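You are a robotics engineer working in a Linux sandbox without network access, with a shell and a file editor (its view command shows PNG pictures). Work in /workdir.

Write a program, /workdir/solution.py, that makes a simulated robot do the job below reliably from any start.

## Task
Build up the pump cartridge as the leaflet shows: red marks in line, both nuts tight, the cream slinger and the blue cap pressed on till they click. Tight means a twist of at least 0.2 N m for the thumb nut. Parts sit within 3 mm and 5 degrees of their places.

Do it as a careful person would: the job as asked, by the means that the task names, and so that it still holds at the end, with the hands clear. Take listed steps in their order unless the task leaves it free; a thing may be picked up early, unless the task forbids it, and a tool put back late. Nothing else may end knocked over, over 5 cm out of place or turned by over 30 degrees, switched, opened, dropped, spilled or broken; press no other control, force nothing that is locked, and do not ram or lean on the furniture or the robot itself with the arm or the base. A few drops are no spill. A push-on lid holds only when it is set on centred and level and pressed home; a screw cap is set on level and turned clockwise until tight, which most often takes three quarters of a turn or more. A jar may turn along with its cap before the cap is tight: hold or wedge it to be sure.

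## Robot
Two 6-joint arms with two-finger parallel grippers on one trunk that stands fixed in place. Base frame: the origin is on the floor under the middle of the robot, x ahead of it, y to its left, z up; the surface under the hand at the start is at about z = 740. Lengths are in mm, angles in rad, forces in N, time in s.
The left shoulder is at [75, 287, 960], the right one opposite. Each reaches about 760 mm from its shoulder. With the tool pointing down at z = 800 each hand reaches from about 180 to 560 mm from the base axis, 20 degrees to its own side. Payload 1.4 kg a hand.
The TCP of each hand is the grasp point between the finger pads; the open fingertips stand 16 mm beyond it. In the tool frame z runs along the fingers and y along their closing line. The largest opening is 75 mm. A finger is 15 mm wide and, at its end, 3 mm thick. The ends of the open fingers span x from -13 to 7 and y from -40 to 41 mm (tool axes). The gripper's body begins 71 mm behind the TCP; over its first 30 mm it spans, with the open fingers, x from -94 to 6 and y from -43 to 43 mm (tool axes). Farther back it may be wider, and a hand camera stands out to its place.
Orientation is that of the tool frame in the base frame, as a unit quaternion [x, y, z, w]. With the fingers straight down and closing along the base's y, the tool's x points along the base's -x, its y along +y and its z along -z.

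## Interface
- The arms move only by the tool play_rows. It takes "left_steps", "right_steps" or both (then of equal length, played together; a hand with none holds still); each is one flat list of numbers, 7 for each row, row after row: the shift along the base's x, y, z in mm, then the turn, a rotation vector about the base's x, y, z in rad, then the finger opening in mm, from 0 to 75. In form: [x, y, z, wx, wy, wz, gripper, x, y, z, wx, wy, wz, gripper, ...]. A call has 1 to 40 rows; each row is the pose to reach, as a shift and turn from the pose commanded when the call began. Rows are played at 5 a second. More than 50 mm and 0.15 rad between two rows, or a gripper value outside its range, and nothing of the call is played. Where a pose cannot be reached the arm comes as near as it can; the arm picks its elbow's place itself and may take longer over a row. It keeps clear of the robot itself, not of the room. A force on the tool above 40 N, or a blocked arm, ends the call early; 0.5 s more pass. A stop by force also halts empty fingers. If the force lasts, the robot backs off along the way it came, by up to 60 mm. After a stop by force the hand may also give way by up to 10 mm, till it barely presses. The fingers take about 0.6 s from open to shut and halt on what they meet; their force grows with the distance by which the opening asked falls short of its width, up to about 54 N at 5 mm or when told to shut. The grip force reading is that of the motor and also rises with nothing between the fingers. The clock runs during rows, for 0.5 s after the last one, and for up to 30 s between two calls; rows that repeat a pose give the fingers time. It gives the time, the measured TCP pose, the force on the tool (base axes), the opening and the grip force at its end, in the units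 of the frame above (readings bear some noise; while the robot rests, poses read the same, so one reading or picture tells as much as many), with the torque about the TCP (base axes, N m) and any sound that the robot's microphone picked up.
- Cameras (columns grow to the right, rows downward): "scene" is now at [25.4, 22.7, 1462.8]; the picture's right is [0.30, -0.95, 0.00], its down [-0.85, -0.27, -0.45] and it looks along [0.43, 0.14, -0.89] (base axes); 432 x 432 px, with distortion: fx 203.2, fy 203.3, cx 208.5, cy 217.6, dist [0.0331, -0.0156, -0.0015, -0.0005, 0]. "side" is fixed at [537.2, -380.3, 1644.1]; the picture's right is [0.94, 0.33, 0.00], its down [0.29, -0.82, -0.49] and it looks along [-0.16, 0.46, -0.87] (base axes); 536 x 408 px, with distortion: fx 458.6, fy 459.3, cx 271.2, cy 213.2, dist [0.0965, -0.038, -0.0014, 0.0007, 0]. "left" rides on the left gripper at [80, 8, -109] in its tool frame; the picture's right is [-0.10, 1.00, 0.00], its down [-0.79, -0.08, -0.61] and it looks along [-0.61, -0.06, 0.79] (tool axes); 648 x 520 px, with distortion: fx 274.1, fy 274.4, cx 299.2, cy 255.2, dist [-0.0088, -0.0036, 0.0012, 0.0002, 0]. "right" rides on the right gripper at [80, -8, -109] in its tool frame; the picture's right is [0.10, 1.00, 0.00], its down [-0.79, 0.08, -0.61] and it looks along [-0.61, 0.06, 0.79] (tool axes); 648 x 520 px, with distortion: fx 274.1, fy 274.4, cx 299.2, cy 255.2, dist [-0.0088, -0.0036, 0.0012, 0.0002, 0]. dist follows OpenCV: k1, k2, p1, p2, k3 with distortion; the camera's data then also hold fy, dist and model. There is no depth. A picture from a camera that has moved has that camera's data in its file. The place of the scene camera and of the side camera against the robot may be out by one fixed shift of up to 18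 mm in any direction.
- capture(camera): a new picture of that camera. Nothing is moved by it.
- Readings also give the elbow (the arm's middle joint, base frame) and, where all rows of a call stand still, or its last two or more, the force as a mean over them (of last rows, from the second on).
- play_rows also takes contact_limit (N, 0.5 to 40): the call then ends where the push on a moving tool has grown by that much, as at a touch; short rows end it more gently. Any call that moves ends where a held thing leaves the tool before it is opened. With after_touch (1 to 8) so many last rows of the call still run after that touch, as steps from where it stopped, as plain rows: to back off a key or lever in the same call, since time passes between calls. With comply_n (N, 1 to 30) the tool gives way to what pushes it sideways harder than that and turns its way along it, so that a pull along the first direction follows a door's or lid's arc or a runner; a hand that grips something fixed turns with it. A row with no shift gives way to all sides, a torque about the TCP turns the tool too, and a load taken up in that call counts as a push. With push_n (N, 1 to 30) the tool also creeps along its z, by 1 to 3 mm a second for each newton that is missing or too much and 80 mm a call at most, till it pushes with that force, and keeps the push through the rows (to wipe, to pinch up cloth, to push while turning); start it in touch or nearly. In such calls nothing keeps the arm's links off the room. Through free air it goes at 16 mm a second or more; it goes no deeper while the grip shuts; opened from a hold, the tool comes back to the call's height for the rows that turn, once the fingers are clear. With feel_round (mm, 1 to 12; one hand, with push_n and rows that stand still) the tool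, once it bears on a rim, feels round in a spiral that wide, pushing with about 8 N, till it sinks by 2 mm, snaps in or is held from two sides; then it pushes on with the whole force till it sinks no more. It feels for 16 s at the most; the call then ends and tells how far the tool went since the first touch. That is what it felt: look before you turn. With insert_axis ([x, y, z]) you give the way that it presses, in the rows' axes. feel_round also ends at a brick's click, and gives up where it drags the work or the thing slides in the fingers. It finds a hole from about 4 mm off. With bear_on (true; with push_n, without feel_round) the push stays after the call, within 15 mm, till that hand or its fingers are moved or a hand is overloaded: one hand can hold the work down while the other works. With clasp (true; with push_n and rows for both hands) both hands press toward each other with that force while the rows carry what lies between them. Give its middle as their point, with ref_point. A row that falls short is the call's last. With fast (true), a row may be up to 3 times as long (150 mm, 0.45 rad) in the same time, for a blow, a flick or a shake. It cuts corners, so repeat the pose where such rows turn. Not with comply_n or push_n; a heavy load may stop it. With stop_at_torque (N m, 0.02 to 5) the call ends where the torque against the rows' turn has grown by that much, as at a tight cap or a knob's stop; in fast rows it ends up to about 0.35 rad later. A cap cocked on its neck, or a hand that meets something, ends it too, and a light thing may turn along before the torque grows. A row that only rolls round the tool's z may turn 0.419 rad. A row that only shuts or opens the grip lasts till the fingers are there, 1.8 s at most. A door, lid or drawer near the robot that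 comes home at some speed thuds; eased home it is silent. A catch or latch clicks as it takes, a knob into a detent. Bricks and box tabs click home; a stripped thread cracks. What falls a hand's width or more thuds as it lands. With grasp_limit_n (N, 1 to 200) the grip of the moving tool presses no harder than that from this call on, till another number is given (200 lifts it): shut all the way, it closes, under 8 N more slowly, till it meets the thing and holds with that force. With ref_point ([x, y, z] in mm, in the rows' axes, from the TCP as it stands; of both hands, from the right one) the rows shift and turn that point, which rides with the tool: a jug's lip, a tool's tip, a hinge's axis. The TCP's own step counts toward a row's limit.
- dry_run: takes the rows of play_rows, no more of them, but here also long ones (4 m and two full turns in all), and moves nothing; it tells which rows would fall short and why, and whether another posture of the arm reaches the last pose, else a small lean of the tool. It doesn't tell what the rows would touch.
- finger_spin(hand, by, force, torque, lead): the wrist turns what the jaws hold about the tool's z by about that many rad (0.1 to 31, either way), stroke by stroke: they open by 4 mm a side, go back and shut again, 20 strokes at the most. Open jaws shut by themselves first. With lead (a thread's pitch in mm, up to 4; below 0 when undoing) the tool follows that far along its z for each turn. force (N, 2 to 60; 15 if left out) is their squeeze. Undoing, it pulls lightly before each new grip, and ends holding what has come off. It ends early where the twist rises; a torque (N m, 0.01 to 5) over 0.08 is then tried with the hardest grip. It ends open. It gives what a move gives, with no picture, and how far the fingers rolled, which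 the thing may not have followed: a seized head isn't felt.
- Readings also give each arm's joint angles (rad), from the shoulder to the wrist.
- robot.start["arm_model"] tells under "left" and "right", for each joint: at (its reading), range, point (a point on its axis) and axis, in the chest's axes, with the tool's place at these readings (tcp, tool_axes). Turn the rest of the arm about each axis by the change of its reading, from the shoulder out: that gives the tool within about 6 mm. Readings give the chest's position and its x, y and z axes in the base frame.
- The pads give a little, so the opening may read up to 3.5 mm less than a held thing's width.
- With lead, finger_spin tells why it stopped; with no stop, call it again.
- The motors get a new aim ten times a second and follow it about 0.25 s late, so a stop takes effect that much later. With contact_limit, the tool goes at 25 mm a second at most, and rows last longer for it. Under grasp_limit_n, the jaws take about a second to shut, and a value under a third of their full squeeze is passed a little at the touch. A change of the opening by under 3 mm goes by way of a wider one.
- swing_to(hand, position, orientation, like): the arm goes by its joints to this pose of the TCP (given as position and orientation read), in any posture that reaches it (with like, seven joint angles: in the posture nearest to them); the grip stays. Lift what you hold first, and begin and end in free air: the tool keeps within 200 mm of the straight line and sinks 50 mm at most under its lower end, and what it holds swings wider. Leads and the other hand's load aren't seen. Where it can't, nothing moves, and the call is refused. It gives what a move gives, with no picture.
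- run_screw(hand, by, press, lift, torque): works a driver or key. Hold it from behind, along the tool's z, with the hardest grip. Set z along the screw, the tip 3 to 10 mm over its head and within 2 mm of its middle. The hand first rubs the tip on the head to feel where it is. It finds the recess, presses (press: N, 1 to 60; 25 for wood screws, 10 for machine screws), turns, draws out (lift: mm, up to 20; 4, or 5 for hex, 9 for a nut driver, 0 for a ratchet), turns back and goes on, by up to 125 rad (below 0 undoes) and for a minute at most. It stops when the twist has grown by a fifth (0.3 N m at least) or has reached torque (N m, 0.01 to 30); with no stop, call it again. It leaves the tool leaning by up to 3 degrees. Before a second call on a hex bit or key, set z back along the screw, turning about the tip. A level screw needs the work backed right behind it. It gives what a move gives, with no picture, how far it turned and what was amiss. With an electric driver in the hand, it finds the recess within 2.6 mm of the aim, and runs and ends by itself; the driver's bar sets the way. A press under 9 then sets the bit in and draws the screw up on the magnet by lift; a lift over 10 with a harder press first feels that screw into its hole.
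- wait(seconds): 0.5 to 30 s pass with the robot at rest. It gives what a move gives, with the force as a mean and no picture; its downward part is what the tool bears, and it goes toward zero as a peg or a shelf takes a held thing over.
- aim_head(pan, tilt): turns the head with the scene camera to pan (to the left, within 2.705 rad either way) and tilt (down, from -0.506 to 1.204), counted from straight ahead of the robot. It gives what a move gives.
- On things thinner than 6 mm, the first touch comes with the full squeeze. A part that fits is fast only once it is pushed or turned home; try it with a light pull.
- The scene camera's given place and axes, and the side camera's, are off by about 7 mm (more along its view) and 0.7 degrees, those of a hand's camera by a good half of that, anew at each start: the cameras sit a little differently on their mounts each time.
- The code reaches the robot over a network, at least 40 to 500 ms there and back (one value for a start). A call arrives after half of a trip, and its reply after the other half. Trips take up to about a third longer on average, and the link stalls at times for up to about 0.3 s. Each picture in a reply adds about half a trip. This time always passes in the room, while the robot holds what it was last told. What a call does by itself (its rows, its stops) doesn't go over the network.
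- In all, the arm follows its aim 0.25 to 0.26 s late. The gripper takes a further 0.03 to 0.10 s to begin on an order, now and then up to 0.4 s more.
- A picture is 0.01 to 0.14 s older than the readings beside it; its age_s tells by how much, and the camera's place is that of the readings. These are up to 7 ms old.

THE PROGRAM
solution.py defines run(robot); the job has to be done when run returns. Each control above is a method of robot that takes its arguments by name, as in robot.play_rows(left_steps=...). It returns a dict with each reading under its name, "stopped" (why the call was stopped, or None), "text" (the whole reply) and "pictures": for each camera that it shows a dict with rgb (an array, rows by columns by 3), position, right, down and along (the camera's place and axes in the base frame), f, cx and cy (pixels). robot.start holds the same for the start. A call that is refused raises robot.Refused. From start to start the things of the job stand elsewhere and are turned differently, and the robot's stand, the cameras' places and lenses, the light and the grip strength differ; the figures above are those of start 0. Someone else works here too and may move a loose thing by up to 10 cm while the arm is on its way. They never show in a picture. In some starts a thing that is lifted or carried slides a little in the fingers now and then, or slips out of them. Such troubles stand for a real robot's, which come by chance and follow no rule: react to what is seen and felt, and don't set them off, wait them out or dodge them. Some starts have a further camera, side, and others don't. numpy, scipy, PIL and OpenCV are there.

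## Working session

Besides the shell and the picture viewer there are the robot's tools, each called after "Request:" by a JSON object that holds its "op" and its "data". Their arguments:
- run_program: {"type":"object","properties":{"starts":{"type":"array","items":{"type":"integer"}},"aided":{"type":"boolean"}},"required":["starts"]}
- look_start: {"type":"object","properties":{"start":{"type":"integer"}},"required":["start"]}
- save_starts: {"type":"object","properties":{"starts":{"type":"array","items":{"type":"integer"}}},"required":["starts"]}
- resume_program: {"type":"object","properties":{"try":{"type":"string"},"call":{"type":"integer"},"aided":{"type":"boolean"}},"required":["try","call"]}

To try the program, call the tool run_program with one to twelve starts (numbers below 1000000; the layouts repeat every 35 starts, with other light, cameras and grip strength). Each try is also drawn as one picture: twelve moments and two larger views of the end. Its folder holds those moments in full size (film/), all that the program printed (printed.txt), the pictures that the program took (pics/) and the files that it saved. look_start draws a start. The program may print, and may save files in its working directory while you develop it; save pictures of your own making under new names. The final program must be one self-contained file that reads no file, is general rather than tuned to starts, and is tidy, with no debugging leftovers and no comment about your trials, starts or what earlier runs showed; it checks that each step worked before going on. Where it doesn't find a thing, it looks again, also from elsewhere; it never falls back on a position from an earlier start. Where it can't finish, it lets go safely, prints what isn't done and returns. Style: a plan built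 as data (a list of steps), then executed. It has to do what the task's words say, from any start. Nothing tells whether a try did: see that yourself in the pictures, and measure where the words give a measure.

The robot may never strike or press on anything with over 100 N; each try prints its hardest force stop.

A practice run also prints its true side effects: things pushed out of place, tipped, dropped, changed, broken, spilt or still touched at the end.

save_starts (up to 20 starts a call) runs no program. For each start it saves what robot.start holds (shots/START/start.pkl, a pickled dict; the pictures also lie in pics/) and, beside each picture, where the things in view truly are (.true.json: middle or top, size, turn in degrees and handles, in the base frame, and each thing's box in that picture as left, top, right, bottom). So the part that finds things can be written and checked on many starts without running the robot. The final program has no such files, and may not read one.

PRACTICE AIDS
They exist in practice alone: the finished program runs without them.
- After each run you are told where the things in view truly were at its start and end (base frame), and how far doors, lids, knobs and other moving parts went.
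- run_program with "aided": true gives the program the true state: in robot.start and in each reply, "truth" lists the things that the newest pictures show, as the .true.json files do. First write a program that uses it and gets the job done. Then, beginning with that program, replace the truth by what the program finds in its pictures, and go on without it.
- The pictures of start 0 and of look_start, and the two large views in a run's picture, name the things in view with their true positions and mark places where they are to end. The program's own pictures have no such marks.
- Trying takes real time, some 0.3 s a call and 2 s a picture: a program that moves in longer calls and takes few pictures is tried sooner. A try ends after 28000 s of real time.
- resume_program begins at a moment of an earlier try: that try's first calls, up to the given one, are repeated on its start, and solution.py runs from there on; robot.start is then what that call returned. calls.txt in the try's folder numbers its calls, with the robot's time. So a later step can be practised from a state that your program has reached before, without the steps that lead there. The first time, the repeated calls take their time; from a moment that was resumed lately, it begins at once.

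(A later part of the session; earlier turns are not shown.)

```bash
cd /workdir; cat src/f_find.py src/g_clear.py
```

```text
# ---------------------------------------------------------------- finding things

CELL = 2.5
GRID = np.stack(np.meshgrid(np.arange(140, 960, CELL), np.arange(-640, 880, CELL), [TABLE], indexing="ij"), -1)[:, :, 0]


def widened(mask, by):
    return cv2.dilate(mask.astype(np.uint8), cv2.getStructuringElement(cv2.MORPH_ELLIPSE, (2 * by + 1,) * 2))


@lru_cache(24)
def tint(picture):
    """Each pixel's colour against that of the wood, which takes out the light and the camera's cast."""
    light = np.log(cv2.GaussianBlur(picture.rgb.astype(np.float32), (0, 0), 0.7) + 8)
    hue = light[..., :2] - light[..., 1:]
    warm = hue[::4, ::4][(hue[::4, ::4].sum(2) > 0.36) & (light[::4, ::4, 1] > 4)]
    hue -= np.median(warm, 0) if len(warm) > 500 else (0.21, 0.35)
    wood = (norm(hue, axis=2) < 0.09).astype(np.float32) + 1e-4
    ground = cv2.blur(light[..., 1] * wood, (61, 61)) / cv2.blur(wood, (61, 61))
    return np.clip(np.dstack([hue, light[..., 1] - ground]) * 64, -127, 127).round().astype(np.int8)


def likeness(tints, colour):
    return np.exp(-0.5 * (((tints / np.float32(64) - np.float32(colour[0])) / np.float32(colour[1])) ** 2).sum(-1))


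def from_above(pictures, height, value, bodies=(), unseen=0.0):
    """The mean of value(tints) over the pictures for each cell of the grid, at this height over the table."""
    total, weights = 0.02 * unseen, 0.02
    for picture in pictures:
        coarse = GRID[::4, ::4] + (1.5 * CELL, 1.5 * CELL, height)
        spread = np.dstack([picture.pixels(coarse), (300 / norm(coarse - picture.T[:3, 3], axis=2)) ** 3])
        spread = cv2.resize(spread.astype(np.float32), GRID.shape[1::-1])
        clear = np.float32(1) - (widened(picture.cover(picture.grippers), 8) | widened(picture.cover(bodies), 3))
        seen = cv2.remap(np.dstack([value(tint(picture)) * clear, clear]), spread[..., :2], None, cv2.INTER_LINEAR)
        total, weights = total + seen[..., 0] * spread[..., 2], weights + seen[..., 1] * spread[..., 2]
    return total / weights


def bench_outline(pictures):
    """The cells of the grid that lie on the wooden bench."""
    wood = from_above(pictures, 0, lambda tints: likeness(tints, WOOD)) > 0.55
    _, labels, stats, _ = cv2.connectedComponentsWithStats(1 - widened(~wood, 4))
    largest = labels == 1 + stats[1:, cv2.CC_STAT_AREA].argmax()
    hull = cv2.convexHull(cv2.findNonZero(largest.astype(np.uint8)))
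    return widened(cv2.fillConvexPoly(np.zeros(wood.shape, np.uint8), hull, 1), 4)


def pale_wood(tints):
    """Above zero on the trays' wood, below zero on the bench's."""
    return np.clip(tints @ np.float32([-0.4, 0.15, 0.05]), -1, 1) * likeness(tints, WOOD)


def spots(kind, pictures, bodies, area):
    """Patches of the kind's colour and size within an area, the clearest first, as poses of their middles."""
    length, width = (26, 26) if kind in ROTORS else np.maximum(kind.size[:2], 11)
    band = 15 if length > 50 else 8
    half = int((np.hypot(length, width) / 2 + band) / CELL) + 2
    cells = np.dstack(np.mgrid[-half:half + 1, -half:half + 1]) * CELL
    yaws = np.arange(-np.pi / 2, np.pi / 2, 12 / length) if length > 50 else [0]
    best, where = np.zeros(GRID.shape[:2]), np.zeros(GRID.shape[:2] + (2,))
    for height in (13,) if length > 120 else (9, 22, 35):
        value = pale_wood if kind.colour is WOOD else lambda tints: likeness(tints, kind.colour)
        seen = from_above(pictures, height, value, bodies)
        for yaw in yaws:
            outside = (np.abs(cells @ turn(Z, yaw)[:2, :2]) - (length / 2, width / 2)).max(2)
            inner, outer = (outside < 0) & (outside > -30), (outside > 0) & (outside < band)
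            score = cv2.filter2D(seen, -1, np.float32(inner / inner.sum() - outer / outer.sum())) * area
            where[score > best] = height, yaw
            best = np.maximum(best, score)
    while best.max() > 0.03:
        cell = np.unravel_index(best.argmax(), best.shape)
        yield flat(*GRID[cell][:2], TABLE + where[cell][0], where[cell][1])
        best[norm(GRID - GRID[cell], axis=2) < min(width + 5, 55)] = 0


def attitudes(kind, upright):
    """The ways a thing may stand, or else lean on an edge or lie fallen over."""
    if kind in (LEAFLET, PARTS_TRAY, PLATE_TRAY, STAND):
        return turn(Z, angles(1 if kind is LEAFLET else 2))
    if kind in PLATES:
        tilts, spins = [(16, 8)], np.add.outer(angles(2), (-0.25, 0, 0.25)).ravel()
    else:
        tilts = [(30, 10), (60, 12), (90, 20)] + [(120, 16), (150, 8), (180, 1)] * (not kind.reversible)
        spins = [0] if kind.alike == ROUND else angles(16)[:8:1 if upright else 2]
    return [turn(Z, way) @ turn(Y, tilt * DEG) @ turn(Z, spin - way * (tilt < 45))
            for tilt, count in ([(0, 1)] if upright else tilts) for way in angles(count) for spin in spins]


def best_views(pictures, centre, radius, bodies, count):
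    """Near views of a place from directions that differ."""
    ring = centre + np.c_[circle(min(radius, 60)), np.zeros(len(circle(min(radius, 60))))][::4]
    worth = {}
    for picture in pictures:
        free = picture.shows(picture.pixels(ring), 8)
        for shape, T in picture.grippers:
            free &= ~shape.hides(apply(inv(T), ring), apply(inv(T), picture.T[:3, 3]), 2)
        if free.mean() > 0.5:
            worth[picture] = free.mean() ** 2 / picture.distance(centre)
    views = []
    while worth and len(views) < count:
        views.append(View(max(worth, key=worth.get), centre, radius, bodies))
        way = unit(centre - views[-1].eye)
        worth = {p: w * min(0.4 + norm(unit(centre - p.T[:3, 3]) - way), 1) for p, w in worth.items()
                 if p is not views[-1].picture}
    return views


def gap_below(shape, T, bodies):
    """How far a shape floats above the table and the other bodies (below zero: sinks into them)."""
    points = apply(T, shape.cloud)
    return min(points[:, 2].min() - TABLE, *[other.distance(apply(inv(B), points), 20).min() for other, B in bodies], 20)


def floor_under(points, bodies):
    """The height of the table, or of the highest level body, under each point."""
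    floor = np.full(len(points), TABLE)
    for shape, T in bodies:
        local = apply(inv(T), points)
        for solid in shape.solids * int(tilt_of(T) < 0.1):
            local[:, 2] = solid.centre[2]
            floor = np.maximum(floor, np.where(solid.distance(local) < 0, T[2, 3] + solid.z1, 0))
    return floor


def near(bodies, centre, radius):
    return [(shape, T) for shape, T in bodies if norm(apply(T, shape.centre) - centre) < radius + shape.radius]


def redness(kind, T, pictures):
    """How much red the pictures show where a plate at T has its mark, in square pixels; below zero for none."""
    mark = apply(T, [[x, -30, z] for x in (-2, 0, 2) for z in np.array([0.3, 0.5, 0.7]) * kind.size[2]])
    total = 0.0
    for picture in pictures:
        eye, pixels = picture.T[:3, 3], picture.pixels(mark)
        hidden = any(shape.hides(apply(inv(G), mark), apply(inv(G), eye), 3).any() for shape, G in picture.grippers)
        if picture.shows(pixels).all() and not hidden:
            red = sample(cv2.dilate(np.float32(tint(picture)[..., 0]), np.ones((3, 3))), pixels[None])
            area = max(unit(mark[4] - eye) @ T[:3, 1] - 0.15, 0) * 8 * kind.size[2]
            total += (np.clip(red / 20, 0, 1).mean() - 0.4) * area * (picture.focal[0] / picture.distance(mark[4])) ** 2
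    return total


def mark_evidence(kind, T, pictures):
    """Above zero where a plate's red mark is on the side where T has it, below zero where it is on the other."""
    return redness(kind, T, pictures) - redness(kind, T @ turn(Z, np.pi), pictures)


@dataclass
class Finding:
    merit: float = -1.0
    kind: Kind = None
    T: np.ndarray = None


def recognise(guesses, prior, pictures, bodies, loose=True):
    """Which of the guesses (pairs of kind and pose) the pictures bear out best."""
    centre = np.mean([apply(T, kind.shape.centre) for kind, T in guesses], 0)
    radius, off = max(kind.shape.radius for kind, _ in guesses), 1.6 * np.sqrt(prior[0, 0])
    known = [body for body in bodies if body[0] not in (PLATE_TRAY.shape, PARTS_TRAY.shape)]
    views = best_views(pictures, centre, 1.1 * radius + off + 4, known if loose else bodies, 4)
    if not views:
        return Finding()
    reach = [off * view.picture.focal[0] / view.picture.distance(centre) for view in views]
    coloured = [likeness(tint(view.picture)[view.window], guesses[0][0].colour)
                * (1 - widened(view.picture.cover(known * loose + view.picture.grippers, view.corner, view.size), 2))
                for view in views]

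    def explained(shape, T):
        inside = sum((widened(view.picture.cover([(shape, T)], view.corner, view.size), 1) * colour).sum()
                     for view, colour in zip(views, coloured))
        return (inside + 1) / (sum(colour.sum() for colour in coloured) + 3)

    def rough(kind, T):
        shifts, agreed, seen = zip(*[view.slide(kind.shape, T, far) for view, far in zip(views[:2], reach)])
        moved = nudged(kind.shape, T, prior, views[:2], shifts)
        return sum(agreed) / (sum(seen) + 10) + 0.3 * explained(kind.shape, moved), T, moved

    findings = []
    for kind in dict.fromkeys(kind for kind, _ in guesses):
        for _, T, moved in sorted((rough(*guess) for guess in guesses if guess[0] is kind), key=lambda r: -r[0])[:6]:
            fit = align(kind.shape, T, prior, views, 3 + radius / 25, 1.5, moved)
            merit = fit.matched / (fit.seen + 10)
            if loose and radius < 80:
                merit += 0.3 * (explained(kind.shape, fit.T) - 1)
                merit -= 0.03 * max(abs(gap_below(kind.shape, fit.T, near(bodies, centre, radius))) - 3, 0)
            details = fit.holes / (fit.seen + 10) * radius / 25
            if kind in PLATES:
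                details += 0.04 * np.tanh(mark_evidence(kind, fit.T, pictures) / 20)
            findings.append((merit + details, Finding(merit, kind, fit.T)))
    return max(findings, key=lambda entry: entry[0])[1]


def identify(kinds, spot, pictures, bodies, off=6.0):
    """Which of some kinds of one colour lies at about this spot, and how."""
    def resting(kind, attitude):
        T = spot @ attitude @ pose(-kind.shape.centre)
        corners = apply(T, kind.shape.corners)
        floor = floor_under(corners, supports)
        levels = np.unique(np.r_[floor, floor_under(apply(spot, np.c_[circle(12), np.zeros(20)]), supports)].round())
        return [raised(T, (np.minimum(floor, level) - corners[:, 2]).max()) for level in levels]

    def best(upright, lean):
        guesses = [(kind, T) for kind in kinds for attitude in attitudes(kind, upright) for T in resting(kind, attitude)]
        prior = scatter((off, off, 1 if upright else off), (lean, lean, 12), pose(kinds[0].shape.centre))
        return recognise(guesses, prior, pictures, bodies)

    small = kinds[0].size[0] < 120
    supports = near(bodies, spot[:3, 3], 60) * int(small)
    standing = best(True, 0.7)
    standing.merit += 0.06
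    if standing.merit > (0.7 if kinds[0] in PLATES else 0.58) or not small:
        return standing
    return max(standing, best(False, 12), key=lambda finding: finding.merit)


# ---------------------------------------------------------------- keeping clear

RANDOM = np.random.default_rng(0)
CUTS = np.array(FINGER)[::-1].T

# Balls as x, y, z, radius, and the share of the opening by which they move along y.
HAND_CORNERS = np.array([(*corner, -1 if corner[2] == TIP else 1, side / 2) for side in (1, -1)
                         for solid in finger(side, 0) for corner in solid.high]
                        + [(*corner, 3, 0) for corner in GRIPPER_BODY[0].corners]
                        + [(80, 0, -109, 27, 0), (-44, 0, -130, 45, 0)])
HAND_BALLS = np.array([(x, side * y, z, radius, side * share) for side in (1, -1) for x, y, z, radius, share in (
    (-2, 1.5, 8, 11, 0.5), (-9, 4, -11, 21, 0.5), (-22, 9, -37, 31, 0.5), (-60, 12, -58, 32, 0.5),
    (-18, 16, -80, 38, 0), (-68, 16, -80, 38, 0))] + [(80, 0, -109, 32, 0), (38, 0, -118, 28, 0), (-44, 0, -128, 44, 0)])
COLUMNS = np.array([(60, y, z, 62) for y in (300, -300) for z in (880, 950)] + [(0, 0, z, 55) for z in range(900, 1500, 80)])


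def spread(balls, opening):
    """The middles of the balls for an opening, or for each of many."""
    return balls[:, :3] + np.multiply.outer(np.multiply.outer(opening, balls[:, 4]), Y)


def box_distance(*outside):
    outside = np.stack(np.broadcast_arrays(*outside))
    return np.sqrt((np.maximum(outside, 0) ** 2).sum(0)) + np.minimum(outside.max(0), 0)


def hand_distance(points, shut, wide):
    """How far points in the tool's frame are from a hand whose fingers move between two openings."""
    x, y, z = points[..., 0], np.abs(points[..., 1]), points[..., 2]
    back, inside, outside = (np.interp(z, CUTS[0], CUTS[k]) for k in (1, 3, 4))
    fingers = box_distance(np.maximum(0.76 * (back - x), x - 7),
                           np.maximum(shut / 2 + inside - y, y - wide / 2 - outside), np.maximum(z - TIP, -70 - z))
    return np.minimum(fingers, np.maximum.reduce([np.abs(x + 43) - 54, y - 46, np.abs(z + 127) - 66]))


def hand_gap(tools, shut, wide, bodies, most=5.0, floor=TABLE):
    """The least gap, counted up to `most`, between the hand at each of the poses and the table or the bodies."""
    shut, wide = (np.broadcast_to(opening, len(tools)) for opening in (shut, wide))
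    corners = apply(tools, spread(HAND_CORNERS, wide))
    gap = (corners[..., 2] - floor - HAND_CORNERS[:, 3]).min(1, initial=most)
    for shape, T in bodies:
        balls = apply(inv(T) @ tools, spread(HAND_BALLS, wide))
        rough = shape.hull.distance(balls.reshape(-1, 3)).reshape(balls.shape[:2]) - HAND_BALLS[:, 3]
        close = np.flatnonzero((rough.min(1) < most + 8) & (gap > 0))
        for some in np.split(close, range(100, len(close), 100)) if len(close) else ():
            faces = shape.distance(apply(inv(T), corners[some]), 50) - HAND_CORNERS[:, 3]
            edges = hand_distance(apply(inv(tools[some]) @ T, shape.cloud), shut[some, None], wide[some, None])
            gap[some] = np.minimum.reduce([gap[some], faces.min(1), edges.min(1)])
    return gap


def link_balls(arm, q):
    """Balls round the upper arm (three), the forearm (three) and the wrist (two), for each posture."""
    p = np.moveaxis(arm.chain.frames(q)[1], -2, 0)
    middles = [p[k] + share * (p[k + 1] - p[k]) for k, share in
               ((1, 0.35), (1, 0.68), (1, 1), (2, 0.25), (2, 0.5), (2, 0.75), (3, 0), (3, 1))]
    return np.stack(middles, -2), np.array([45, 45, 65, 70, 62, 55, 58, 58])


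def hand_balls(arm, q, opening):
    balls = HAND_BALLS
    if arm.held:
        size, centre = arm.held.kind.size, arm.held.shape.centre
        counts = np.ceil(size / 27).astype(int)
        middles = centre + ((np.array(list(np.ndindex(*counts))) + 0.5) / counts - 0.5) * size
        balls = np.r_[balls, [(*middle, norm(size / counts) / 2, 0) for middle in apply(arm.held.local, middles)]]
    return apply(arm.forward(q), spread(balls, opening)), balls[:, 3]


def ball_gap(one, other):
    """The least gap between two sets of balls, for each posture."""
    gaps = norm(one[0][..., :, None, :] - other[0][..., None, :, :], axis=-1) - one[1][:, None] - other[1]
    return gaps.min((-1, -2))


def body_gap(balls, bodies):
    """The least gap between balls and the table or the hulls of bodies, for each posture."""
    points = balls[0].reshape(-1, 3)
    distance = np.min([points[:, 2] - TABLE] + [shape.hull.distance(apply(inv(T), points)) for shape, T in bodies], 0)
    return (distance.reshape(balls[0].shape[:-1]) - balls[1]).min(-1)


def arm_gap(arm, q, opening):
    """How far the arm's links keep from the room, and its hand from the robot's trunk and its own arm."""
    links, sizes = link_balls(arm, q)
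    tools = arm.chain.forward(q)
    hand = apply(tools, spread(HAND_CORNERS, opening)), HAND_CORNERS[:, 3]
    return np.minimum.reduce([
        body_gap((links[..., 1:, :], sizes[1:]), arm.world.obstacles()),
        body_gap((hand[0] + 50 * Z, hand[1] + 5), [(BASE_PLATE, flat(0, 0, 50))]),
        ball_gap(hand, (COLUMNS[:, :3], COLUMNS[:, 3] + 8)),
        ball_gap((links[..., 3:, :], sizes[3:]), (COLUMNS[:, :3], COLUMNS[:, 3])),
        ball_gap(hand, (links[..., :5, :], sizes[:5])),
        ball_gap((links, sizes), (COLUMNS[4:, :3], COLUMNS[4:, 3]))])


def mutual_gap(arm, q, other, p, hands=True):
    """How far one arm at q keeps from the other at p; the hands may be left to a finer test."""
    links, far_links = link_balls(arm, q), link_balls(other, p)
    hand, far_hand = hand_balls(arm, q, arm.opening), hand_balls(other, p, other.opening)
    gaps = [ball_gap(links, far_links) - 35, ball_gap(links, far_hand) - 20, ball_gap(hand, far_links) - 20]
    return np.minimum.reduce(gaps + [ball_gap(hand, far_hand)] * hands)


def free_gap(arm, q, opening):
    """How much air there is round the whole arm and what it holds."""
    other = arm.world.other(arm)
    return np.minimum.reduce([arm_gap(arm, q, opening) + 12, mutual_gap(arm, q, other, other.q),
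                              body_gap(hand_balls(arm, q, opening), arm.world.obstacles())])


def rest_posture(arm):
    return arm.chain.inverse(flat(300, arm.chain.side * 285, 960) @ DOWN)


def route(arm, start, goal, opening):
    """Postures that lead from one posture to another through free air, or None."""
    def ways_out(q):
        T = arm.forward(q)
        inward = unit((arm.chain.points[0] - T[:3, 3]) * (1, 1, 0))
        outs = arm.inverse(np.array([raised(T, 50), shifted(T, 110 * Z + 30 * inward), T @ pose(-70 * Z),
                                     shifted(T, 110 * Z + 50 * X), shifted(T, 50 * Z + 110 * inward)]))
        return [q, *outs[arm.chain.room(outs) > 0]]

    @lru_cache(None)
    def is_free(a, b):
        q = np.linspace(nodes[a], nodes[b], 3 + int(14 * norm(nodes[a] - nodes[b])))
        wanted = np.minimum.reduce([least - 3 + 30 * norm(q - end, axis=1) for end, least in ends] + [np.full(len(q), 22)])
        return bool(np.all(free_gap(arm, q, opening) > wanted))

    ends = [(q, free_gap(arm, q, opening)) for q in (start, goal)]
    first, last, rest = ways_out(start), ways_out(goal), rest_posture(arm)
    halfway = (start + goal) / 2
    shares = RANDOM.uniform(0, 1, (14, 6)) ** (2, 0.4, 0.4, 1, 1, 2)
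    nodes = np.vstack([first, last, rest, halfway + shares * (rest - (0, 0.1, 0.2, 0.2, 0, 0) - halfway)])
    end = len(first)
    paths = [list(dict.fromkeys([0, a, *middle, b, end])) for a in range(end) for b in range(end, end + len(last))
             for middle in [(), *[(k,) for k in range(end + len(last), len(nodes))]]]
    lengths = cdist(nodes, nodes)
    for path in sorted(paths, key=lambda path: sum(0.2 + lengths[step] for step in pairwise(path))):
        if all(is_free(*step) for step in pairwise(path)):
            return nodes[path]
    return None


def viewpoints(arm, points, elevation, taken=(), shun=()):
    """Postures from which the arm's camera has a near and open view of some points, the best first.

    The view should rise at about `elevation` degrees and differ from the eyes taken so far; the arm keeps clear of
    the other one in each of the postures to shun.
    """
    world, count, target = arm.world, 2500, np.mean(points, 0)
    other = world.other(arm)
    yaw, pitch, roll, ahead, aside = RANDOM.uniform((-150, -55, -45, 0, -24), (150, 100, 45, 24, 24), (count, 5)).T * DEG
    distance = 140 + 260 * RANDOM.uniform(0, 1, count) ** 2
    rays = unit(np.c_[-np.tan(ahead), np.tan(aside), np.ones(count)])
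    turns = turn(Z, yaw) @ turn(Y, -pitch) @ turn(X, roll) @ DOWN
    q = arm.inverse(pose(target) @ turns @ pose(-arm.chain.mount[:3, 3] - distance[:, None] * rays))
    back = -(turns[:, :3, :3] @ rays[..., None])[..., 0]
    cost = distance / 70 + 2 * np.abs(np.arcsin(back[:, 2]) - elevation * DEG) + 0.3 * norm(q - arm.q, axis=1)
    for eye in taken:
        cost += 3 * np.maximum(back @ unit(eye - target) - 0.3, 0)
    some = np.flatnonzero(arm.chain.room(q) > 0.08)
    some = some[np.argsort(cost[some])][:400]
    some = some[free_gap(arm, q[some], arm.opening) > 18]
    for posture in shun:
        some = some[mutual_gap(arm, q[some], other, posture) > 18]
    some = some[:30]
    screens = [other.body] + [body for body in near(world.bodies(other.held), target, 80) if body[0].radius > 50]
    for k in some:
        eye = target + distance[k] * back[k]
        hidden = [shape.hides(apply(inv(T), points), apply(inv(T), eye), -1) for shape, T in screens]
        cost[k] += 4 * np.any(hidden, axis=0).mean()
    return q[some[np.argsort(cost[some])]]
```

```bash
cd /workdir; cat src/h_hands.py src/i_grips.py
```

```text
# ---------------------------------------------------------------- moving the arms

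STIFFNESS = np.array([80.0, 80, 80, 12, 10, 10])  # N m for each rad that a joint is held off its aim
FRICTION = np.array([4, 9, -13, 9, 5, 6]) * 1e-3  # how far an aim may lead its joint before that moves
SHAKE = np.r_[np.linspace(3, 0.3, 14) * (-1) ** np.arange(14), 0, 0]


class Trouble(Exception):
    """Something did not go as planned."""


class Hand(Arm):
    """An arm that can be moved. `goal` is the posture it was last sent to."""

    def __init__(self, world, name):
        super().__init__(world, name)
        self.goal, self.command, self.asked, self.width = self.q, pose(), WIDEST, 0.0
        self.bias, self.push = np.zeros(6), np.zeros(6)

    def read(self, reply):
        """Take in a reply. The tool's pose is given more finely than the joints, so it sharpens them."""
        q = np.delete(reply[self.name + "_joint angles"], 2)
        T = self.chain.forward(q)
        R = Rotation.from_quat(reply[self.name + "_orientation"]).as_matrix()
        weights = np.repeat([1 / 0.08, 1 / 0.0008], 3)
        rest = np.r_[reply[self.name + "_position"] - T[:3, 3], rotvec(R @ T[:3, :3].T)] * weights
        J = self.chain.jacobian(q) * weights[:, None]
        self.moved(q + np.linalg.solve(J.T @ J + np.eye(6) / 0.0005 ** 2, J.T @ rest), reply[self.name + "_opening"])
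        self.force, self.torque = (np.array(reply[self.name + key]) for key in ("_force", "_wrist_torque"))

    def stay(self):
        """Take the pose that the arm has come to as the commanded one."""
        self.goal, self.command, self.push = self.q, self.chain.forward(self.q), np.zeros(6)

    def aim(self, q):
        """What the soft joints must be told so that they come to q, bear their load and push as wanted."""
        load = self.chain.weight(q, self.held.kind.mass if self.held else 0) - self.chain.weight(q, 0)
        push = (self.push * np.repeat([1e-3, 1], 3)) @ self.chain.jacobian(q)
        return np.clip(q + self.bias + (push - load) / STIFFNESS, *(Chain.RANGE + (0.01, -0.01)).T)

    def play(self, postures, opening=None):
        """Go through the postures, one row each (more where a step is long). Gives the text of the replies."""
        postures = np.array(postures)
        if np.isnan(postures).any():
            raise Trouble(f"the {self.name} arm does not reach that far")
        self.asked = self.asked if opening is None else float(np.clip(opening, 0, WIDEST))
        poses = []
        for A, B in pairwise([self.command, *self.chain.forward(self.aim(postures))]):
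            d = untwist(inv(A) @ B)
            count = 1 + int(max(norm(d[:3]) / 48, norm(d[3:]) / 0.146))
            poses += list(between(A, B, np.arange(1, count + 1) / count))
        text = ""
        for first in range(0, len(poses), 40):
            some, C = poses[first:first + 40], self.command
            rows = [(*(T[:3, 3] - C[:3, 3]), *rotvec(T[:3, :3] @ C[:3, :3].T), self.asked) for T in some]
            reply = self.world.robot.play_rows(**{self.name + "_steps": np.ravel(rows).tolist()})
            for arm in self.world.arms:
                arm.read(reply)
            self.command, text = some[-1], text + reply["text"]
            if reply["stopped"] or "out of reach" in reply["text"]:
                for arm in self.world.arms if reply["stopped"] else [self]:
                    arm.stay()
                raise Trouble(reply["stopped"] or f"the {self.name} arm fell short")
        self.goal = postures[-1]
        return text

    def paced(self, waypoints, pace):
        """Rows along a path of postures, at most `pace` mm apart, easing in and out."""
        dense = np.vstack([np.linspace(a, b, 16) for a, b in pairwise(waypoints)])
        T = self.chain.forward(dense)
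        steps = np.maximum(norm(np.diff(T[:, :3, 3], axis=0), axis=1) / pace,
                           norm(rotvec((inv(T[:-1]) @ T[1:])[:, :3, :3]), axis=1) / 0.14)
        way = np.r_[0, np.cumsum(steps + 1e-9)]
        k = np.arange(int(way[-1]) + 3)
        ease = np.cumsum(np.minimum.reduce([(k + 1) / 2, (len(k) - k) / 3, np.ones(len(k))]))
        return np.transpose([np.interp(ease / ease[-1] * way[-1], way, joint) for joint in dense.T])

    def straight(self, *poses, pace=25.0):
        """Rows that take the tool along straight lines through the poses."""
        corners = [self.forward(self.goal), *poses]
        q = self.inverse(np.concatenate([between(A, B, np.linspace(0, 1, 7)) for A, B in pairwise(corners)]))
        if self.chain.room(q).min() < -0.02:
            raise Trouble(f"the {self.name} arm cannot go straight there")
        return self.paced(q, pace)

    def line(self, *poses, pace=25.0, opening=None):
        return self.play(self.straight(*poses, pace=pace), opening)

    def settle(self, rows=(), opening=None):
        """Play rows in free air, then shake the joints free of their friction and note where they come to rest."""
        end = rows[-1] if len(rows) else self.goal
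        self.play([*rows, *(end + np.outer(SHAKE, FRICTION))], opening)
        off = end - self.q
        self.bias = self.bias + np.clip(off - 0.5 * np.clip(off, -0.001, 0.001), -0.015, 0.015)
        return norm(self.forward(end)[:3, 3] - self.T[:3, 3])

    def way_to(self, q, opening=None):
        """Rows through free air to a posture. The other arm makes way if it has to."""
        other = self.world.other(self)
        opening = max(self.opening, opening or 0)
        path = route(self, self.goal, q, opening) if mutual_gap(self, q, other, other.q, not other.held) > 0 else None
        if path is None and not other.held and norm(other.goal - rest_posture(other)) > 0.1:
            other.withdraw()
            path = route(self, self.goal, q, opening)
        if path is None:
            raise Trouble(f"the {self.name} arm has no free way")
        return self.paced(path, 36 if self.held else 46)

    def travel(self, q, opening=None):
        self.play([*self.way_to(q, opening), q], opening)

    def withdraw(self):
        """Go to the posture of rest."""
        path = route(self, self.goal, rest_posture(self), self.opening)
        if path is None:
            raise Trouble(f"the {self.name} arm is hemmed in")
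        self.play(self.paced(path, 46))

    def make_room(self, point):
        """Withdraw if the empty hand is near a place where the other one is to work."""
        if not self.held and norm(self.T[:3, 3] - point) < 230 and norm(self.goal - rest_posture(self)) > 0.1:
            self.withdraw()

    def grip(self, opening):
        """Move the fingers alone, and give them time."""
        self.play([self.goal] * 4, opening)

    def look(self):
        picture = Picture(self.world.robot.capture(camera=self.name)["pictures"][self.name])
        picture.arm, picture.postures = self, [(arm.q, arm.opening) for arm in self.world.arms]
        self.world.place(picture, self)
        return picture

    def look_at(self, points, elevation, taken=(), shun=()):
        """Go where the camera sees the points, and take a picture; None where there is no such place."""
        for q in viewpoints(self, points, elevation, taken, shun)[:4]:
            path = route(self, self.goal, q, self.opening)
            if path is not None:
                self.play([*self.paced(path, 46), q, q])
                return self.look()
        return None


# ---------------------------------------------------------------- choosing grips

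STANDOFF = 45.0
LEAST_GAP = 1.0


@dataclass
class Grips:
    """Ways to hold a thing: the tool's poses in the thing's frame, with the width, the opening and the cost of each."""

    G: np.ndarray
    width: np.ndarray
    opening: np.ndarray
    cost: np.ndarray

    def __getitem__(self, k):
        return Grips(self.G[k], self.width[k], self.opening[k], self.cost[k])

    def best(self, count=1):
        order = np.argsort(self.cost)[:count]
        return self[order[np.isfinite(self.cost[order])]]

    def turned(self, kind):
        """The same grips on each side of the thing that is alike."""
        count = len(kind.symmetries)
        return Grips((kind.symmetries[:, None] @ self.G).reshape(-1, 4, 4),
                     *(np.tile(values, count) for values in (self.width, self.opening, self.cost)))

    def __len__(self):
        return len(self.cost)


@lru_cache(None)
def grips_of(kind):
    found = []
    for across, width, middle, cost in kind.pinches:
        along = X if across[2] else -Z
        square = pose(middle, np.c_[np.cross(across, along), across, along])
        G = (square @ turn(Z, angles(2))[:, None] @ turn(Y, angles(48)) @ pose(-PAD)).reshape(-1, 4, 4)
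        fits = hand_distance(apply(inv(G), kind.shape.cloud), width, width + 6).min(1) > -0.5
        found += [(grip, width, width, cost) for grip in G[fits]]
    return Grips(*(np.array(column, float) for column in zip(*found))).turned(kind)


def posture_cost(arm, poses, opening):
    """How awkward it is for the arm to go through each set of poses (endless where it can't)."""
    cost = np.zeros(len(opening))
    for T in poses:
        some = np.flatnonzero(np.isfinite(cost))
        q = arm.inverse(T[some])
        room = arm.chain.room(q)
        able = room > 0.03
        cost[some[~able]] = np.inf
        some, gap = some[able], arm_gap(arm, q[able], opening[some[able]])
        awkward = 3 * np.maximum(0.25 - room[able], 0) + np.where(gap > 0, np.maximum(10 - gap, 0) / 20, np.inf)
        cost[some] = np.maximum(cost[some], awkward)
    return cost


def gap_cost(gap):
    return np.where(gap > LEAST_GAP, 0.1 * np.maximum(4.5 - gap, 0) ** 2, np.inf)


def picking(arm, thing):
    """The grips of a thing that lies about, at what they cost this arm."""
    grips, bodies = grips_of(thing.kind), arm.world.obstacles(thing)
    tools = thing.T @ grips.G
    back, opening = tools @ pose(-STANDOFF * Z), np.minimum(grips.width + 16, WIDEST)
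    lean = np.pi - tilt_of(tools)
    cost = grips.cost + np.where(lean < 1.3, 0.3 * lean, np.inf)
    some = np.flatnonzero(np.isfinite(cost))
    cost[some] += posture_cost(arm, [tools[some], back[some], raised(tools[some], 30)], opening[some])
    some = np.flatnonzero(np.isfinite(cost))
    some = some[hand_gap(back[some], opening[some], opening[some], bodies) > 4]
    gap = np.zeros(len(cost))
    gap[some] = hand_gap(tools[some], grips.width[some], opening[some], bodies)
    tight = some[gap[some] < LEAST_GAP]
    opening[tight], cost[tight] = grips.width[tight] + 7, cost[tight] + 0.6
    gap[tight] = hand_gap(tools[tight], grips.width[tight], opening[tight], bodies)
    return Grips(grips.G, grips.width, opening, cost + gap_cost(gap))


def placing(arm, grips, thing, seat, lowest, highest, lean_cost=1.0):
    """The grips at what they cost this arm for lowering a thing from one height over its seat to another."""
    tools, opening = seat @ grips.G, np.minimum(grips.width + 5, WIDEST)
    lean = np.pi - tilt_of(tools)
    cost = grips.cost + np.where(lean < 1.6, lean_cost * lean * (1 + lean), np.inf)
    some = np.flatnonzero(np.isfinite(cost))
    cost[some] += posture_cost(arm, [raised(tools[some], h) for h in (lowest, highest)], opening[some])
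    gap, bodies = np.where(np.isfinite(cost), 5.0, 0), arm.world.obstacles(thing)
    for height in lowest + np.array([0, 7, 15, 28, 45]):
        some = np.flatnonzero(gap > LEAST_GAP)
        gap[some] = np.minimum(gap[some], hand_gap(raised(tools[some], height), grips.width[some], opening[some], bodies))
    return Grips(grips.G, grips.width, opening, cost + gap_cost(gap))


def on_any_side(grips, kind):
    """The cost of each grip when the thing may be put down with any of its like sides forward."""
    count = len(kind.symmetries)
    return np.tile(grips.cost.reshape(count, -1).min(0), count)


@dataclass
class Meeting:
    """Where one hand passes a thing to the other: the giver's posture and the taker's grip."""

    cost: float
    q: np.ndarray = None
    grip: Grips = None


def meeting(giver, held, wanted):
    """The best way to pass a thing from the giver's grip into one of the wanted grips of the other hand."""
    taker, count = giver.world.other(giver), 2500
    tools, opening = inv(held.G) @ wanted.G, np.minimum(wanted.width + 12, WIDEST)
    bulk = HAND_BALLS[HAND_BALLS[:, 2] < -30]
    own = spread(bulk, held.width + 12), bulk[:, 3]
    some = np.flatnonzero(np.isfinite(wanted.cost))
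    some = some[ball_gap((apply(tools[some], spread(bulk, opening[some])), bulk[:, 3]), own) > 5]
    some = some[np.argsort(wanted.cost[some] + tools[some, 2, 2])][:400]
    fingers = [(gripper(round(width)), pose()) for width in (held.width, min(held.width + 8, WIDEST))]
    gap = np.minimum.reduce([hand_gap(pose(ahead * Z) @ tools[some] @ pose(-back * Z), wanted.width[some], opening[some],
                                      fingers, floor=-np.inf) for ahead, back in ((0, 0), (10, 0), (0, 10))])
    cost = wanted.cost[some] + 2 * gap_cost(gap - 0.5)
    keep = np.argsort(cost)[:min(60, np.isfinite(cost).sum())]
    if len(keep) == 0:
        return Meeting(np.inf)
    pick = RANDOM.choice(keep, count)
    some, cost = some[pick], cost[pick]
    side = giver.chain.side
    yaw, pitch, spin = RANDOM.uniform((-110, -10, -180), (10, 100, 180), (count, 3)).T * DEG
    place = RANDOM.uniform((330, -110, 830), (480, 110, 990), (count, 3))
    T = pose(place) @ turn(Z, side * yaw) @ turn(Y, -pitch) @ DOWN @ turn(Z, spin)
    pairs = [(T, T @ tools[some]), (T @ pose(-STANDOFF * Z), T @ tools[some] @ pose(-STANDOFF * Z))]
    cost = cost + (place[:, 2] - 830) / 150
    for one, other in pairs:
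        able = np.flatnonzero(np.isfinite(cost))
        q, p = giver.inverse(one[able]), taker.inverse(other[able])
        room = np.minimum(giver.chain.room(q), taker.chain.room(p))
        cost[able] += np.where(room > 0.06, 2 * np.maximum(0.3 - room, 0), np.inf)
        able, q, p = able[room > 0.06], q[room > 0.06], p[room > 0.06]
        gaps = [mutual_gap(giver, q, taker, p, False)]
        for arm, posture in ((giver, q), (taker, p)):
            gaps += [arm_gap(arm, posture, 40), body_gap(hand_balls(arm, posture, 40), arm.world.obstacles()) - 25]
        cost[able[np.minimum.reduce(gaps) < 5]] = np.inf
    k = cost.argmin()
    grip = Grips(wanted.G[some[k]], wanted.width[some[k]], opening[some[k]], cost[k])
    return Meeting(cost[k], giver.inverse(T[k]), grip)
```

```bash
cd /workdir; cat src/j_survey.py src/k_handle.py src/m_job.py
```

```text
# ---------------------------------------------------------------- taking stock of the bench

# Where the cameras go for a view of the whole bench: x, y, z, and the tool's yaw and pitch in degrees.
OUTLOOKS = {"left": [(260, 200, 1000, -60, 5), (230, 60, 1020, -25, -5), (330, 20, 1010, -15, 15),
                     (400, 150, 1010, -10, 15), (420, 330, 1010, 0, 15), (390, 480, 1010, 10, 15),
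                     (340, 600, 1010, 25, 12), (230, 500, 1030, 10, -5), (220, 290, 1030, 0, -10)],
            "right": [(220, -290, 1030, 0, -10), (420, -290, 1010, 0, 15), (400, -150, 1010, 10, 15),
                      (330, -20, 1010, 15, 15), (230, -60, 1020, 25, -5), (260, -200, 1000, 60, 5)]}
LOOSE_PARTS = [PLATES, ROTORS, [NUT, NUT, BUSH], [SLINGER], [CAP], [VALVE], [SHORT_VANE] * 2,
               [LONG_VANE] * 2, [WASHER] * 2, [PIN] * 2]
FIXTURES = [STAND, LEAFLET, PARTS_TRAY, PLATE_TRAY]


def sweep(world):
    """Pictures of the whole bench from both hands."""
    pictures = []
    for arm in world.arms:
        world.other(arm).withdraw()
        for x, y, z, yaw, pitch in OUTLOOKS[arm.name] * (arm.held is None):
            T = flat(x, y, z, yaw * DEG) @ turn(Y, -pitch * DEG) @ DOWN @ pose(-arm.chain.mount[:3, 3])
            arm.travel(arm.chain.inverse(T), 2)
            pictures.append(arm.look())
    world.right.withdraw()
    return pictures


def calibrate(world, pictures, doubt):
    """Learn the arms' errors afresh from the fingertips and the fixtures that the pictures show."""
    now = [(arm.q, arm.opening) for arm in world.arms]
    world.P[:] = 0
    world.P[:len(doubt), :len(doubt)] = doubt
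    for thing in world.things:
        thing.reset(flat(*thing.T[:2, 3], TABLE, yaw_of(thing.T)), scatter((10, 10, 0.1), (0.02, 0.02, 2)))
    if world.things:
        pictures = sorted(pictures, key=lambda picture: picture.distance(world.things[0].centre))
    for k, picture in enumerate(pictures):
        for arm, posture in zip(world.arms, picture.postures):
            arm.moved(*posture)
        arm = picture.arm
        arm.slacken(0)
        if sum(earlier.arm is arm for earlier in pictures[:k]) < 3:
            world.sight(picture, arm, arm, Fingertips(arm.opening))
        for thing in world.things:
            world.sight(picture, arm, thing, thing.shape, 0.45 if thing.kind is STAND else 0.3)
    for arm, posture in zip(world.arms, now):
        arm.moved(*posture)


def find_fixture(world, kind, pictures, area):
    """The pictures don't agree yet, so the stand is sought in single ones."""
    best = Finding()
    known = [thing.body for thing in world.things if thing.kind.colour is not WOOD]
    for spot in islice(spots(kind, pictures, known, area), 4):
        singles = [[view.picture] for view in best_views(pictures, spot[:3, 3], 100, [], 3)]
        for some in singles if kind is STAND else [pictures]:
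            best = max(best, identify([kind], spot, some, world.bodies(), 15), key=lambda finding: finding.merit)
            if best.merit > (0.62 if kind is STAND else 0.4):
                return best
    return best


def ring(centre, diameter):
    return centre + turn(Z, angles(8))[:, :3, 0] * diameter / 2


def by_nearness(world, point):
    """The arms that hold nothing, the one nearer to the point first."""
    return sorted((arm for arm in world.arms if not arm.held), key=lambda arm: norm(arm.chain.points[0] - point))


def sight_fixtures(world, picture, point):
    for thing in world.things:
        if thing.kind in (STAND, PARTS_TRAY, PLATE_TRAY) and norm(thing.centre - point) < thing.shape.radius + 70:
            world.sight(picture, picture.arm, thing, thing.shape)


def close_looks(world, point, diameter, elevations=(75, 40, 40)):
    """Pictures of a place from near by and from several sides."""
    pictures = []
    for arm in by_nearness(world, point):
        world.other(arm).make_room(point)
        for elevation in elevations[len(pictures):]:
            picture = arm.look_at(ring(point, diameter), elevation, [taken.T[:3, 3] for taken in pictures])
            if picture:
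                sight_fixtures(world, picture, point)
                pictures.append(picture)
        if len(pictures) == len(elevations):
            break
    return pictures


def is_plain(finding, pictures):
    """Whether a finding leaves no doubt of what the thing is and which way round it lies."""
    if finding.merit < 0.45 or tilt_of(finding.T) > 0.1:
        return False
    return finding.kind not in PLATES or mark_evidence(finding.kind, finding.T, pictures) > 15


def find_loose(world, kinds, pictures):
    """Add those of some kinds of one colour that the world model lacks and the pictures show."""
    missing = list(kinds)
    for thing in world.things:
        if thing.kind in missing:
            missing.remove(thing.kind)
    known = [thing.body for thing in world.things if thing.kind.colour is not WOOD]
    doubtful = []

    def accept(finding):
        if finding.kind in missing and gap_below(finding.kind.shape, finding.T, world.bodies()) > -4:
            missing.remove(finding.kind)
            world.add(finding.kind, finding.T, scatter(3, 3)).merit = finding.merit

    for spot in islice(spots(kinds[0], pictures, known, world.bench), len(missing) + 3 if missing else 0):
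        point, sought = spot[:3, 3], list(dict.fromkeys(missing))
        if any(thing.shape.hull.distance(apply(inv(thing.T), [point])) < 3 for thing in world.things if thing.kind in kinds):
            continue
        finding = identify(sought, spot, pictures, world.bodies())
        if not is_plain(finding, pictures):
            close = close_looks(world, point, kinds[0].size[0])
            for spot in islice(spots(kinds[0], close, known, norm(GRID - point, axis=2) < 55), 1 if close else 0):
                finding = identify(sought, spot, close, world.bodies(), 8)
        if finding.merit > 0.35:
            accept(finding)
        elif finding.merit > 0.18:
            doubtful.append(finding)
        if not missing:
            return
    for finding in sorted(doubtful, key=lambda finding: -finding.merit):
        accept(finding)


def find_fixtures(world, pictures):
    doubt = world.P.copy()
    calibrate(world, pictures, doubt)
    for kind in FIXTURES:
        area = bench_outline(pictures)
        for thing in world.things:
            area &= norm(GRID - thing.centre, axis=2) > 150
        finding = find_fixture(world, kind, pictures, area)
        if finding.merit < 0.25:
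            raise Trouble(f"the {kind.name} is not to be seen")
        world.add(kind, finding.T, scatter(2, 2)).merit = finding.merit
        if kind in (STAND, FIXTURES[-1]):
            calibrate(world, pictures, doubt)
    stand = world.things[0]
    either_way = [(STAND, T) for T in stand.T @ turn(Z, angles(2))]
    if recognise(either_way, scatter(1, 0.5), pictures, []).T[:3, 0] @ stand.T[:3, 0] < 0:
        stand.reframe(turn(Z, np.pi))
    world.bench = bench_outline(pictures)
    outline = GRID[world.bench > 0][:, :2].astype(np.float32)
    square = turn(Z, wrap(cv2.minAreaRect(outline)[2] * DEG, np.pi / 2))
    world.wall = square @ pose((0, (outline @ square[:2, 1]).min() + 5, 0))


def find_parts(world, pictures):
    tray, = world.all(PARTS_TRAY)
    for kind, nests in NESTS.items():
        for T in tray.T @ nests:
            if len(world.all(kind)) < 2 and all(norm(thing.T[:3, 3] - T[:3, 3]) > 15 for thing in world.all(kind)):
                finding = recognise([(kind, T)], scatter((1.5, 1.5, 0.5), 1), pictures, world.bodies(), False)
                if finding.merit > 0.3:
                    world.add(kind, finding.T, scatter(2, 2)).merit = finding.merit
    for kinds in LOOSE_PARTS:
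        find_loose(world, kinds, pictures)


# ---------------------------------------------------------------- taking, passing on and putting down

def held_grip(arm):
    """The grip that the arm has on what it holds."""
    return Grips(inv(arm.held.local)[None], *np.array([[arm.width], [arm.width], [0.0]]))


def sighted(world, picture, thing):
    return picture is not None and world.sight(picture, picture.arm, thing, thing.shape, 0.28).quality >= 0.28


def may_have_slid(thing, shift, angle):
    """Allow for a held thing having slid along the pads and swung between them."""
    thing.loosen(scatter((shift, 0.15, shift), (0.7, angle, 0.7), inv(thing.local) @ pose(PAD)))


def reach_for(arm, thing, grip):
    """Bring the open fingers round a thing, looking at it twice on the way."""
    world = arm.world

    def tool(back):
        return thing.T @ grip.G @ pose(-back * Z)

    arm.settle(arm.way_to(arm.inverse(tool(STANDOFF)), grip.opening), grip.opening)
    standing = thing.parent is None and abs(thing.T[2, 2]) > 0.995
    if thing.parent is None:
        thing.loosen(scatter(2.5, 3, pose(thing.shape.centre)))
    if standing and thing.kind not in NESTS:
        foot = apply(thing.T, thing.shape.corners)[:, 2].min()
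        world.rest(thing, thing.T[2, 3] - foot + (TABLE if foot < TABLE + 7.5 else TABLE + 15))
    for back in (18, 0):
        picture = arm.look()
        sight_fixtures(world, picture, thing.centre)
        if not sighted(world, picture, thing) and back:
            raise Trouble(f"the {thing.kind.name} is not where it was")
        arm.settle(arm.straight(tool(back + 16), tool(back), pace=12))


def close_on(arm, thing, grip):
    """Shut the fingers, make sure that the thing is between them, and reckon where it now sits."""
    before = inv(arm.T) @ thing.T
    arm.play([arm.goal] * 6, 0)
    if not -3 < arm.opening - grip.width < 2.5:
        arm.grip(grip.opening)
        raise Trouble(f"the fingers missed the {thing.kind.name}")
    off = untwist(pose(-PAD) @ before @ grip.G @ pose(PAD)) * (1, 0, 1, 0, 1, 0)
    thing.reset(pose(PAD) @ twist(off) @ pose(-PAD) @ inv(grip.G), scatter(0.15, 0.5), arm)
    may_have_slid(thing, 0.7, 2)
    arm.held, arm.width = thing, grip.width


def pick(arm, thing, grip):
    reach_for(arm, thing, grip)
    close_on(arm, thing, grip)
    arm.line(raised(arm.forward(arm.goal), 30), pace=8)


def let_go(arm, opening, parent=None):
    """Take the strain out of the arm and open the fingers."""
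    thing, arm.held = arm.held, None
    thing.attach(parent)
    arm.push = np.zeros(6)
    arm.play([arm.q] * 2)
    arm.grip(opening)


def pass_on(giver, plan):
    """Hand the held thing to the other arm."""
    world, thing = giver.world, giver.held
    taker = world.other(giver)
    giver.settle(giver.way_to(plan.q))
    may_have_slid(thing, 1.5, 5)
    sighted(world, giver.look(), thing)
    reach_for(taker, thing, plan.grip)
    close_on(taker, thing, plan.grip)
    giver.held = None
    giver.grip(giver.width + 8)
    giver.line(giver.forward(giver.goal) @ pose(-STANDOFF * Z), pace=12)
    taker.line(taker.forward(taker.goal) @ pose(-STANDOFF / 2 * Z))


def on_bench(world, points):
    cells = np.round((points[..., :2] - GRID[0, 0, :2]) / CELL).astype(int).clip(0, np.array(GRID.shape[:2]) - 1)
    return world.bench[cells[..., 0], cells[..., 1]].all(-1)


def set_down(arm, keep_free=()):
    """Put the held thing on a free piece of the bench: upright if the grip allows, else as it hangs."""
    world, thing = arm.world, arm.held
    shape, grip = thing.shape, held_grip(arm)
    places = arm.chain.points[0] * (1, 1, 0) + RANDOM.uniform((190, -330, TABLE + 8), (480, 330, TABLE + 8), (1500, 3))
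    gap = body_gap((places[:, None] + 200 * Z, np.array([shape.radius])),
                   [(other, raised(T, 200)) for other, T in [*world.obstacles(), *keep_free]])
    worth = np.minimum(gap, 45) - np.abs(norm(places - arm.chain.points[0], axis=1) - 380) / 8
    worth[~on_bench(world, ring(places[:, None], 2 * shape.radius + 40)) | (gap < 3)] = -np.inf
    for attitude in (pose(), DOWN @ pose(R=thing.local[:3, :3])):
        lying = attitude @ pose(-shape.centre)
        lying = raised(lying, -8 - apply(lying, shape.corners)[:, 2].min())
        ways = Grips(turn(Z, angles(24)) @ lying @ grip.G, *np.repeat([grip.width, grip.width, [0]], 24, axis=1))
        for k in np.argsort(-worth)[:min(40, np.isfinite(worth).sum())]:
            for way in placing(arm, ways, thing, pose(places[k]), 0, 60).best():
                tool = pose(places[k]) @ way.G
                arm.settle(arm.way_to(arm.inverse(raised(tool, 60))))
                arm.settle(arm.straight(raised(tool, 8)))
                arm.line(raised(tool, -5), pace=3)
                let_go(arm, arm.width + 14)
                arm.line(raised(tool, 60), pace=15)
                return
    raise Trouble(f"there is no room to put down the {thing.kind.name}")


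# ---------------------------------------------------------------- the job

@dataclass
class Step:
    """One part to be fitted: its seat on another part, and the heights over the seat at which it meets a rim."""

    kind: Kind
    on: Kind
    seat: np.ndarray
    rims: tuple
    drop: float = 0.0  # the height from which it is left to slide home
    finish: str = ""


PLAN = [
    *[Step(PIN, STAND, flat(x, y, 20), (12,), drop=2) for x, y in PIN_HOLES],
    Step(THICK_RING, STAND, flat(0, 0, 32), (75.5, 14)),
    Step(TALL_ROTOR, STAND, flat(0, 0, 21.5), (22, 10.5)),
    *[Step(LONG_VANE, TALL_ROTOR, flat(x, 0, 10.5), (21.5,), drop=9) for x in (15.7, -15.7)],
    Step(MIDDLE_PLATE, STAND, flat(0, 0, 54), (53.5,)),
    Step(THIN_RING, STAND, flat(0, 0, 64), (43.5,)),
    Step(SHORT_ROTOR, TALL_ROTOR, flat(0, 0, 42.5), (16, 9.5)),
    *[Step(SHORT_VANE, SHORT_ROTOR, flat(x, 0, 0), (15.5,), drop=9) for x in (15.7, -15.7)],
    Step(COVER, STAND, flat(0, 0, 80), (28,)),
    *[Step(WASHER, STAND, flat(x, 0, 92), (15.5,), drop=5) for x in STUDS],
    *[Step(NUT, STAND, flat(x, 0, 96), (11.5,), finish="screw") for x in STUDS],
    Step(BUSH, COVER, flat(0, 0, 3), (25, 9)),
    Step(SLINGER, SHORT_ROTOR, flat(0, 0, 37), (7,), finish="click"),
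    Step(CAP, COVER, flat(0, -PORT, 3.5), (8.5,), finish="click"),
    Step(VALVE, COVER, flat(0, PORT, 4), (8,), drop=2),
]
CLEAR_HEIGHT = TABLE + 135


class Fitter:
    """Works through the plan."""

    def __init__(self, robot):
        self.world = World(robot)
        for arm in self.world.arms:
            arm.read(robot.start)
            arm.stay()

    @property
    def stand(self):
        return self.world.things[0]

    def seat(self, step):
        return self.world.all(step.on)[0].T @ step.seat

    def placing(self, arm, grips, thing, step):
        seat = self.seat(step)
        return placing(arm, grips, thing, seat, step.drop, CLEAR_HEIGHT - seat[2, 3], 4 if step.finish == "screw" else 1)

    def choose_grip(self, thing, step):
        """The arm and the grip to take a thing with, so that this arm, or else the other one, can fit it."""
        kind, world = thing.kind, self.world
        picks = {arm: picking(arm, thing) for arm in world.arms}

        @lru_cache(None)
        def wanted(arm):
            grips = self.placing(arm, grips_of(kind), thing, step)
            grips.cost = on_any_side(grips, kind)
            return grips

        options = []
        for arm, grips in picks.items():
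            if len(grips.best()):
                total = grips.cost + wanted(arm).cost
                options.append((total.min(), arm, grips[total.argmin()]))
        for arm, grips in picks.items():
            ways = len(grips) // len(kind.symmetries)
            for grip in grips[grips.cost.reshape(-1, ways).argmin(0) * ways + np.arange(ways)].best(24)[::3]:
                if min(option[0] for option in options) > grip.cost + 2.5:
                    cost = meeting(arm, grip, wanted(world.other(arm))).cost
                    options.append((grip.cost + 2 + min(cost, 20), arm, grip))
        return min(options, key=lambda option: option[0], default=(np.inf, None, None))

    def stack(self, step):
        """What to look at to learn where a step's seat is."""
        plates = [thing for thing in self.world.things if thing.fitted and thing.kind in PLATES]
        top = sorted(plates, key=lambda plate: plate.T[2, 3])[-1:]
        return list(dict.fromkeys([self.stand, *top, *self.world.all(step.on)]))

    def line_up(self, arm, step, grip):
        """Hold the part just over its first rim and look from two sides. Gives the tool's pose for each height."""
        world, part, other = self.world, arm.held, self.world.other(arm)
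        part.reframe(inv(grip.G @ part.local))

        def tool(height):
            return raised(self.seat(step), height) @ inv(part.local)

        other.make_room(self.stand.centre)
        arm.travel(arm.inverse(tool(CLEAR_HEIGHT - self.seat(step)[2, 3])))
        self.stand.loosen(scatter((1, 1, 0), (0, 0, 1)))
        may_have_slid(part, 1.5, 5)
        picture = arm.look()
        for thing in (self.stand, part):
            sighted(world, picture, thing)
        arm.settle(arm.straight(tool(step.rims[0] + 7)))
        points = np.r_[ring(part.T[:3, 3], min(part.kind.size[0], 80)), ring(part.centre, 4)]
        side = other.look_at(points, 30, [arm.camera.T[:3, 3]], [arm.inverse(tool(step.drop))])
        for picture in (side, arm.look()):
            for thing in (*self.stack(step), part):
                sighted(world, picture, thing)
        return tool
```

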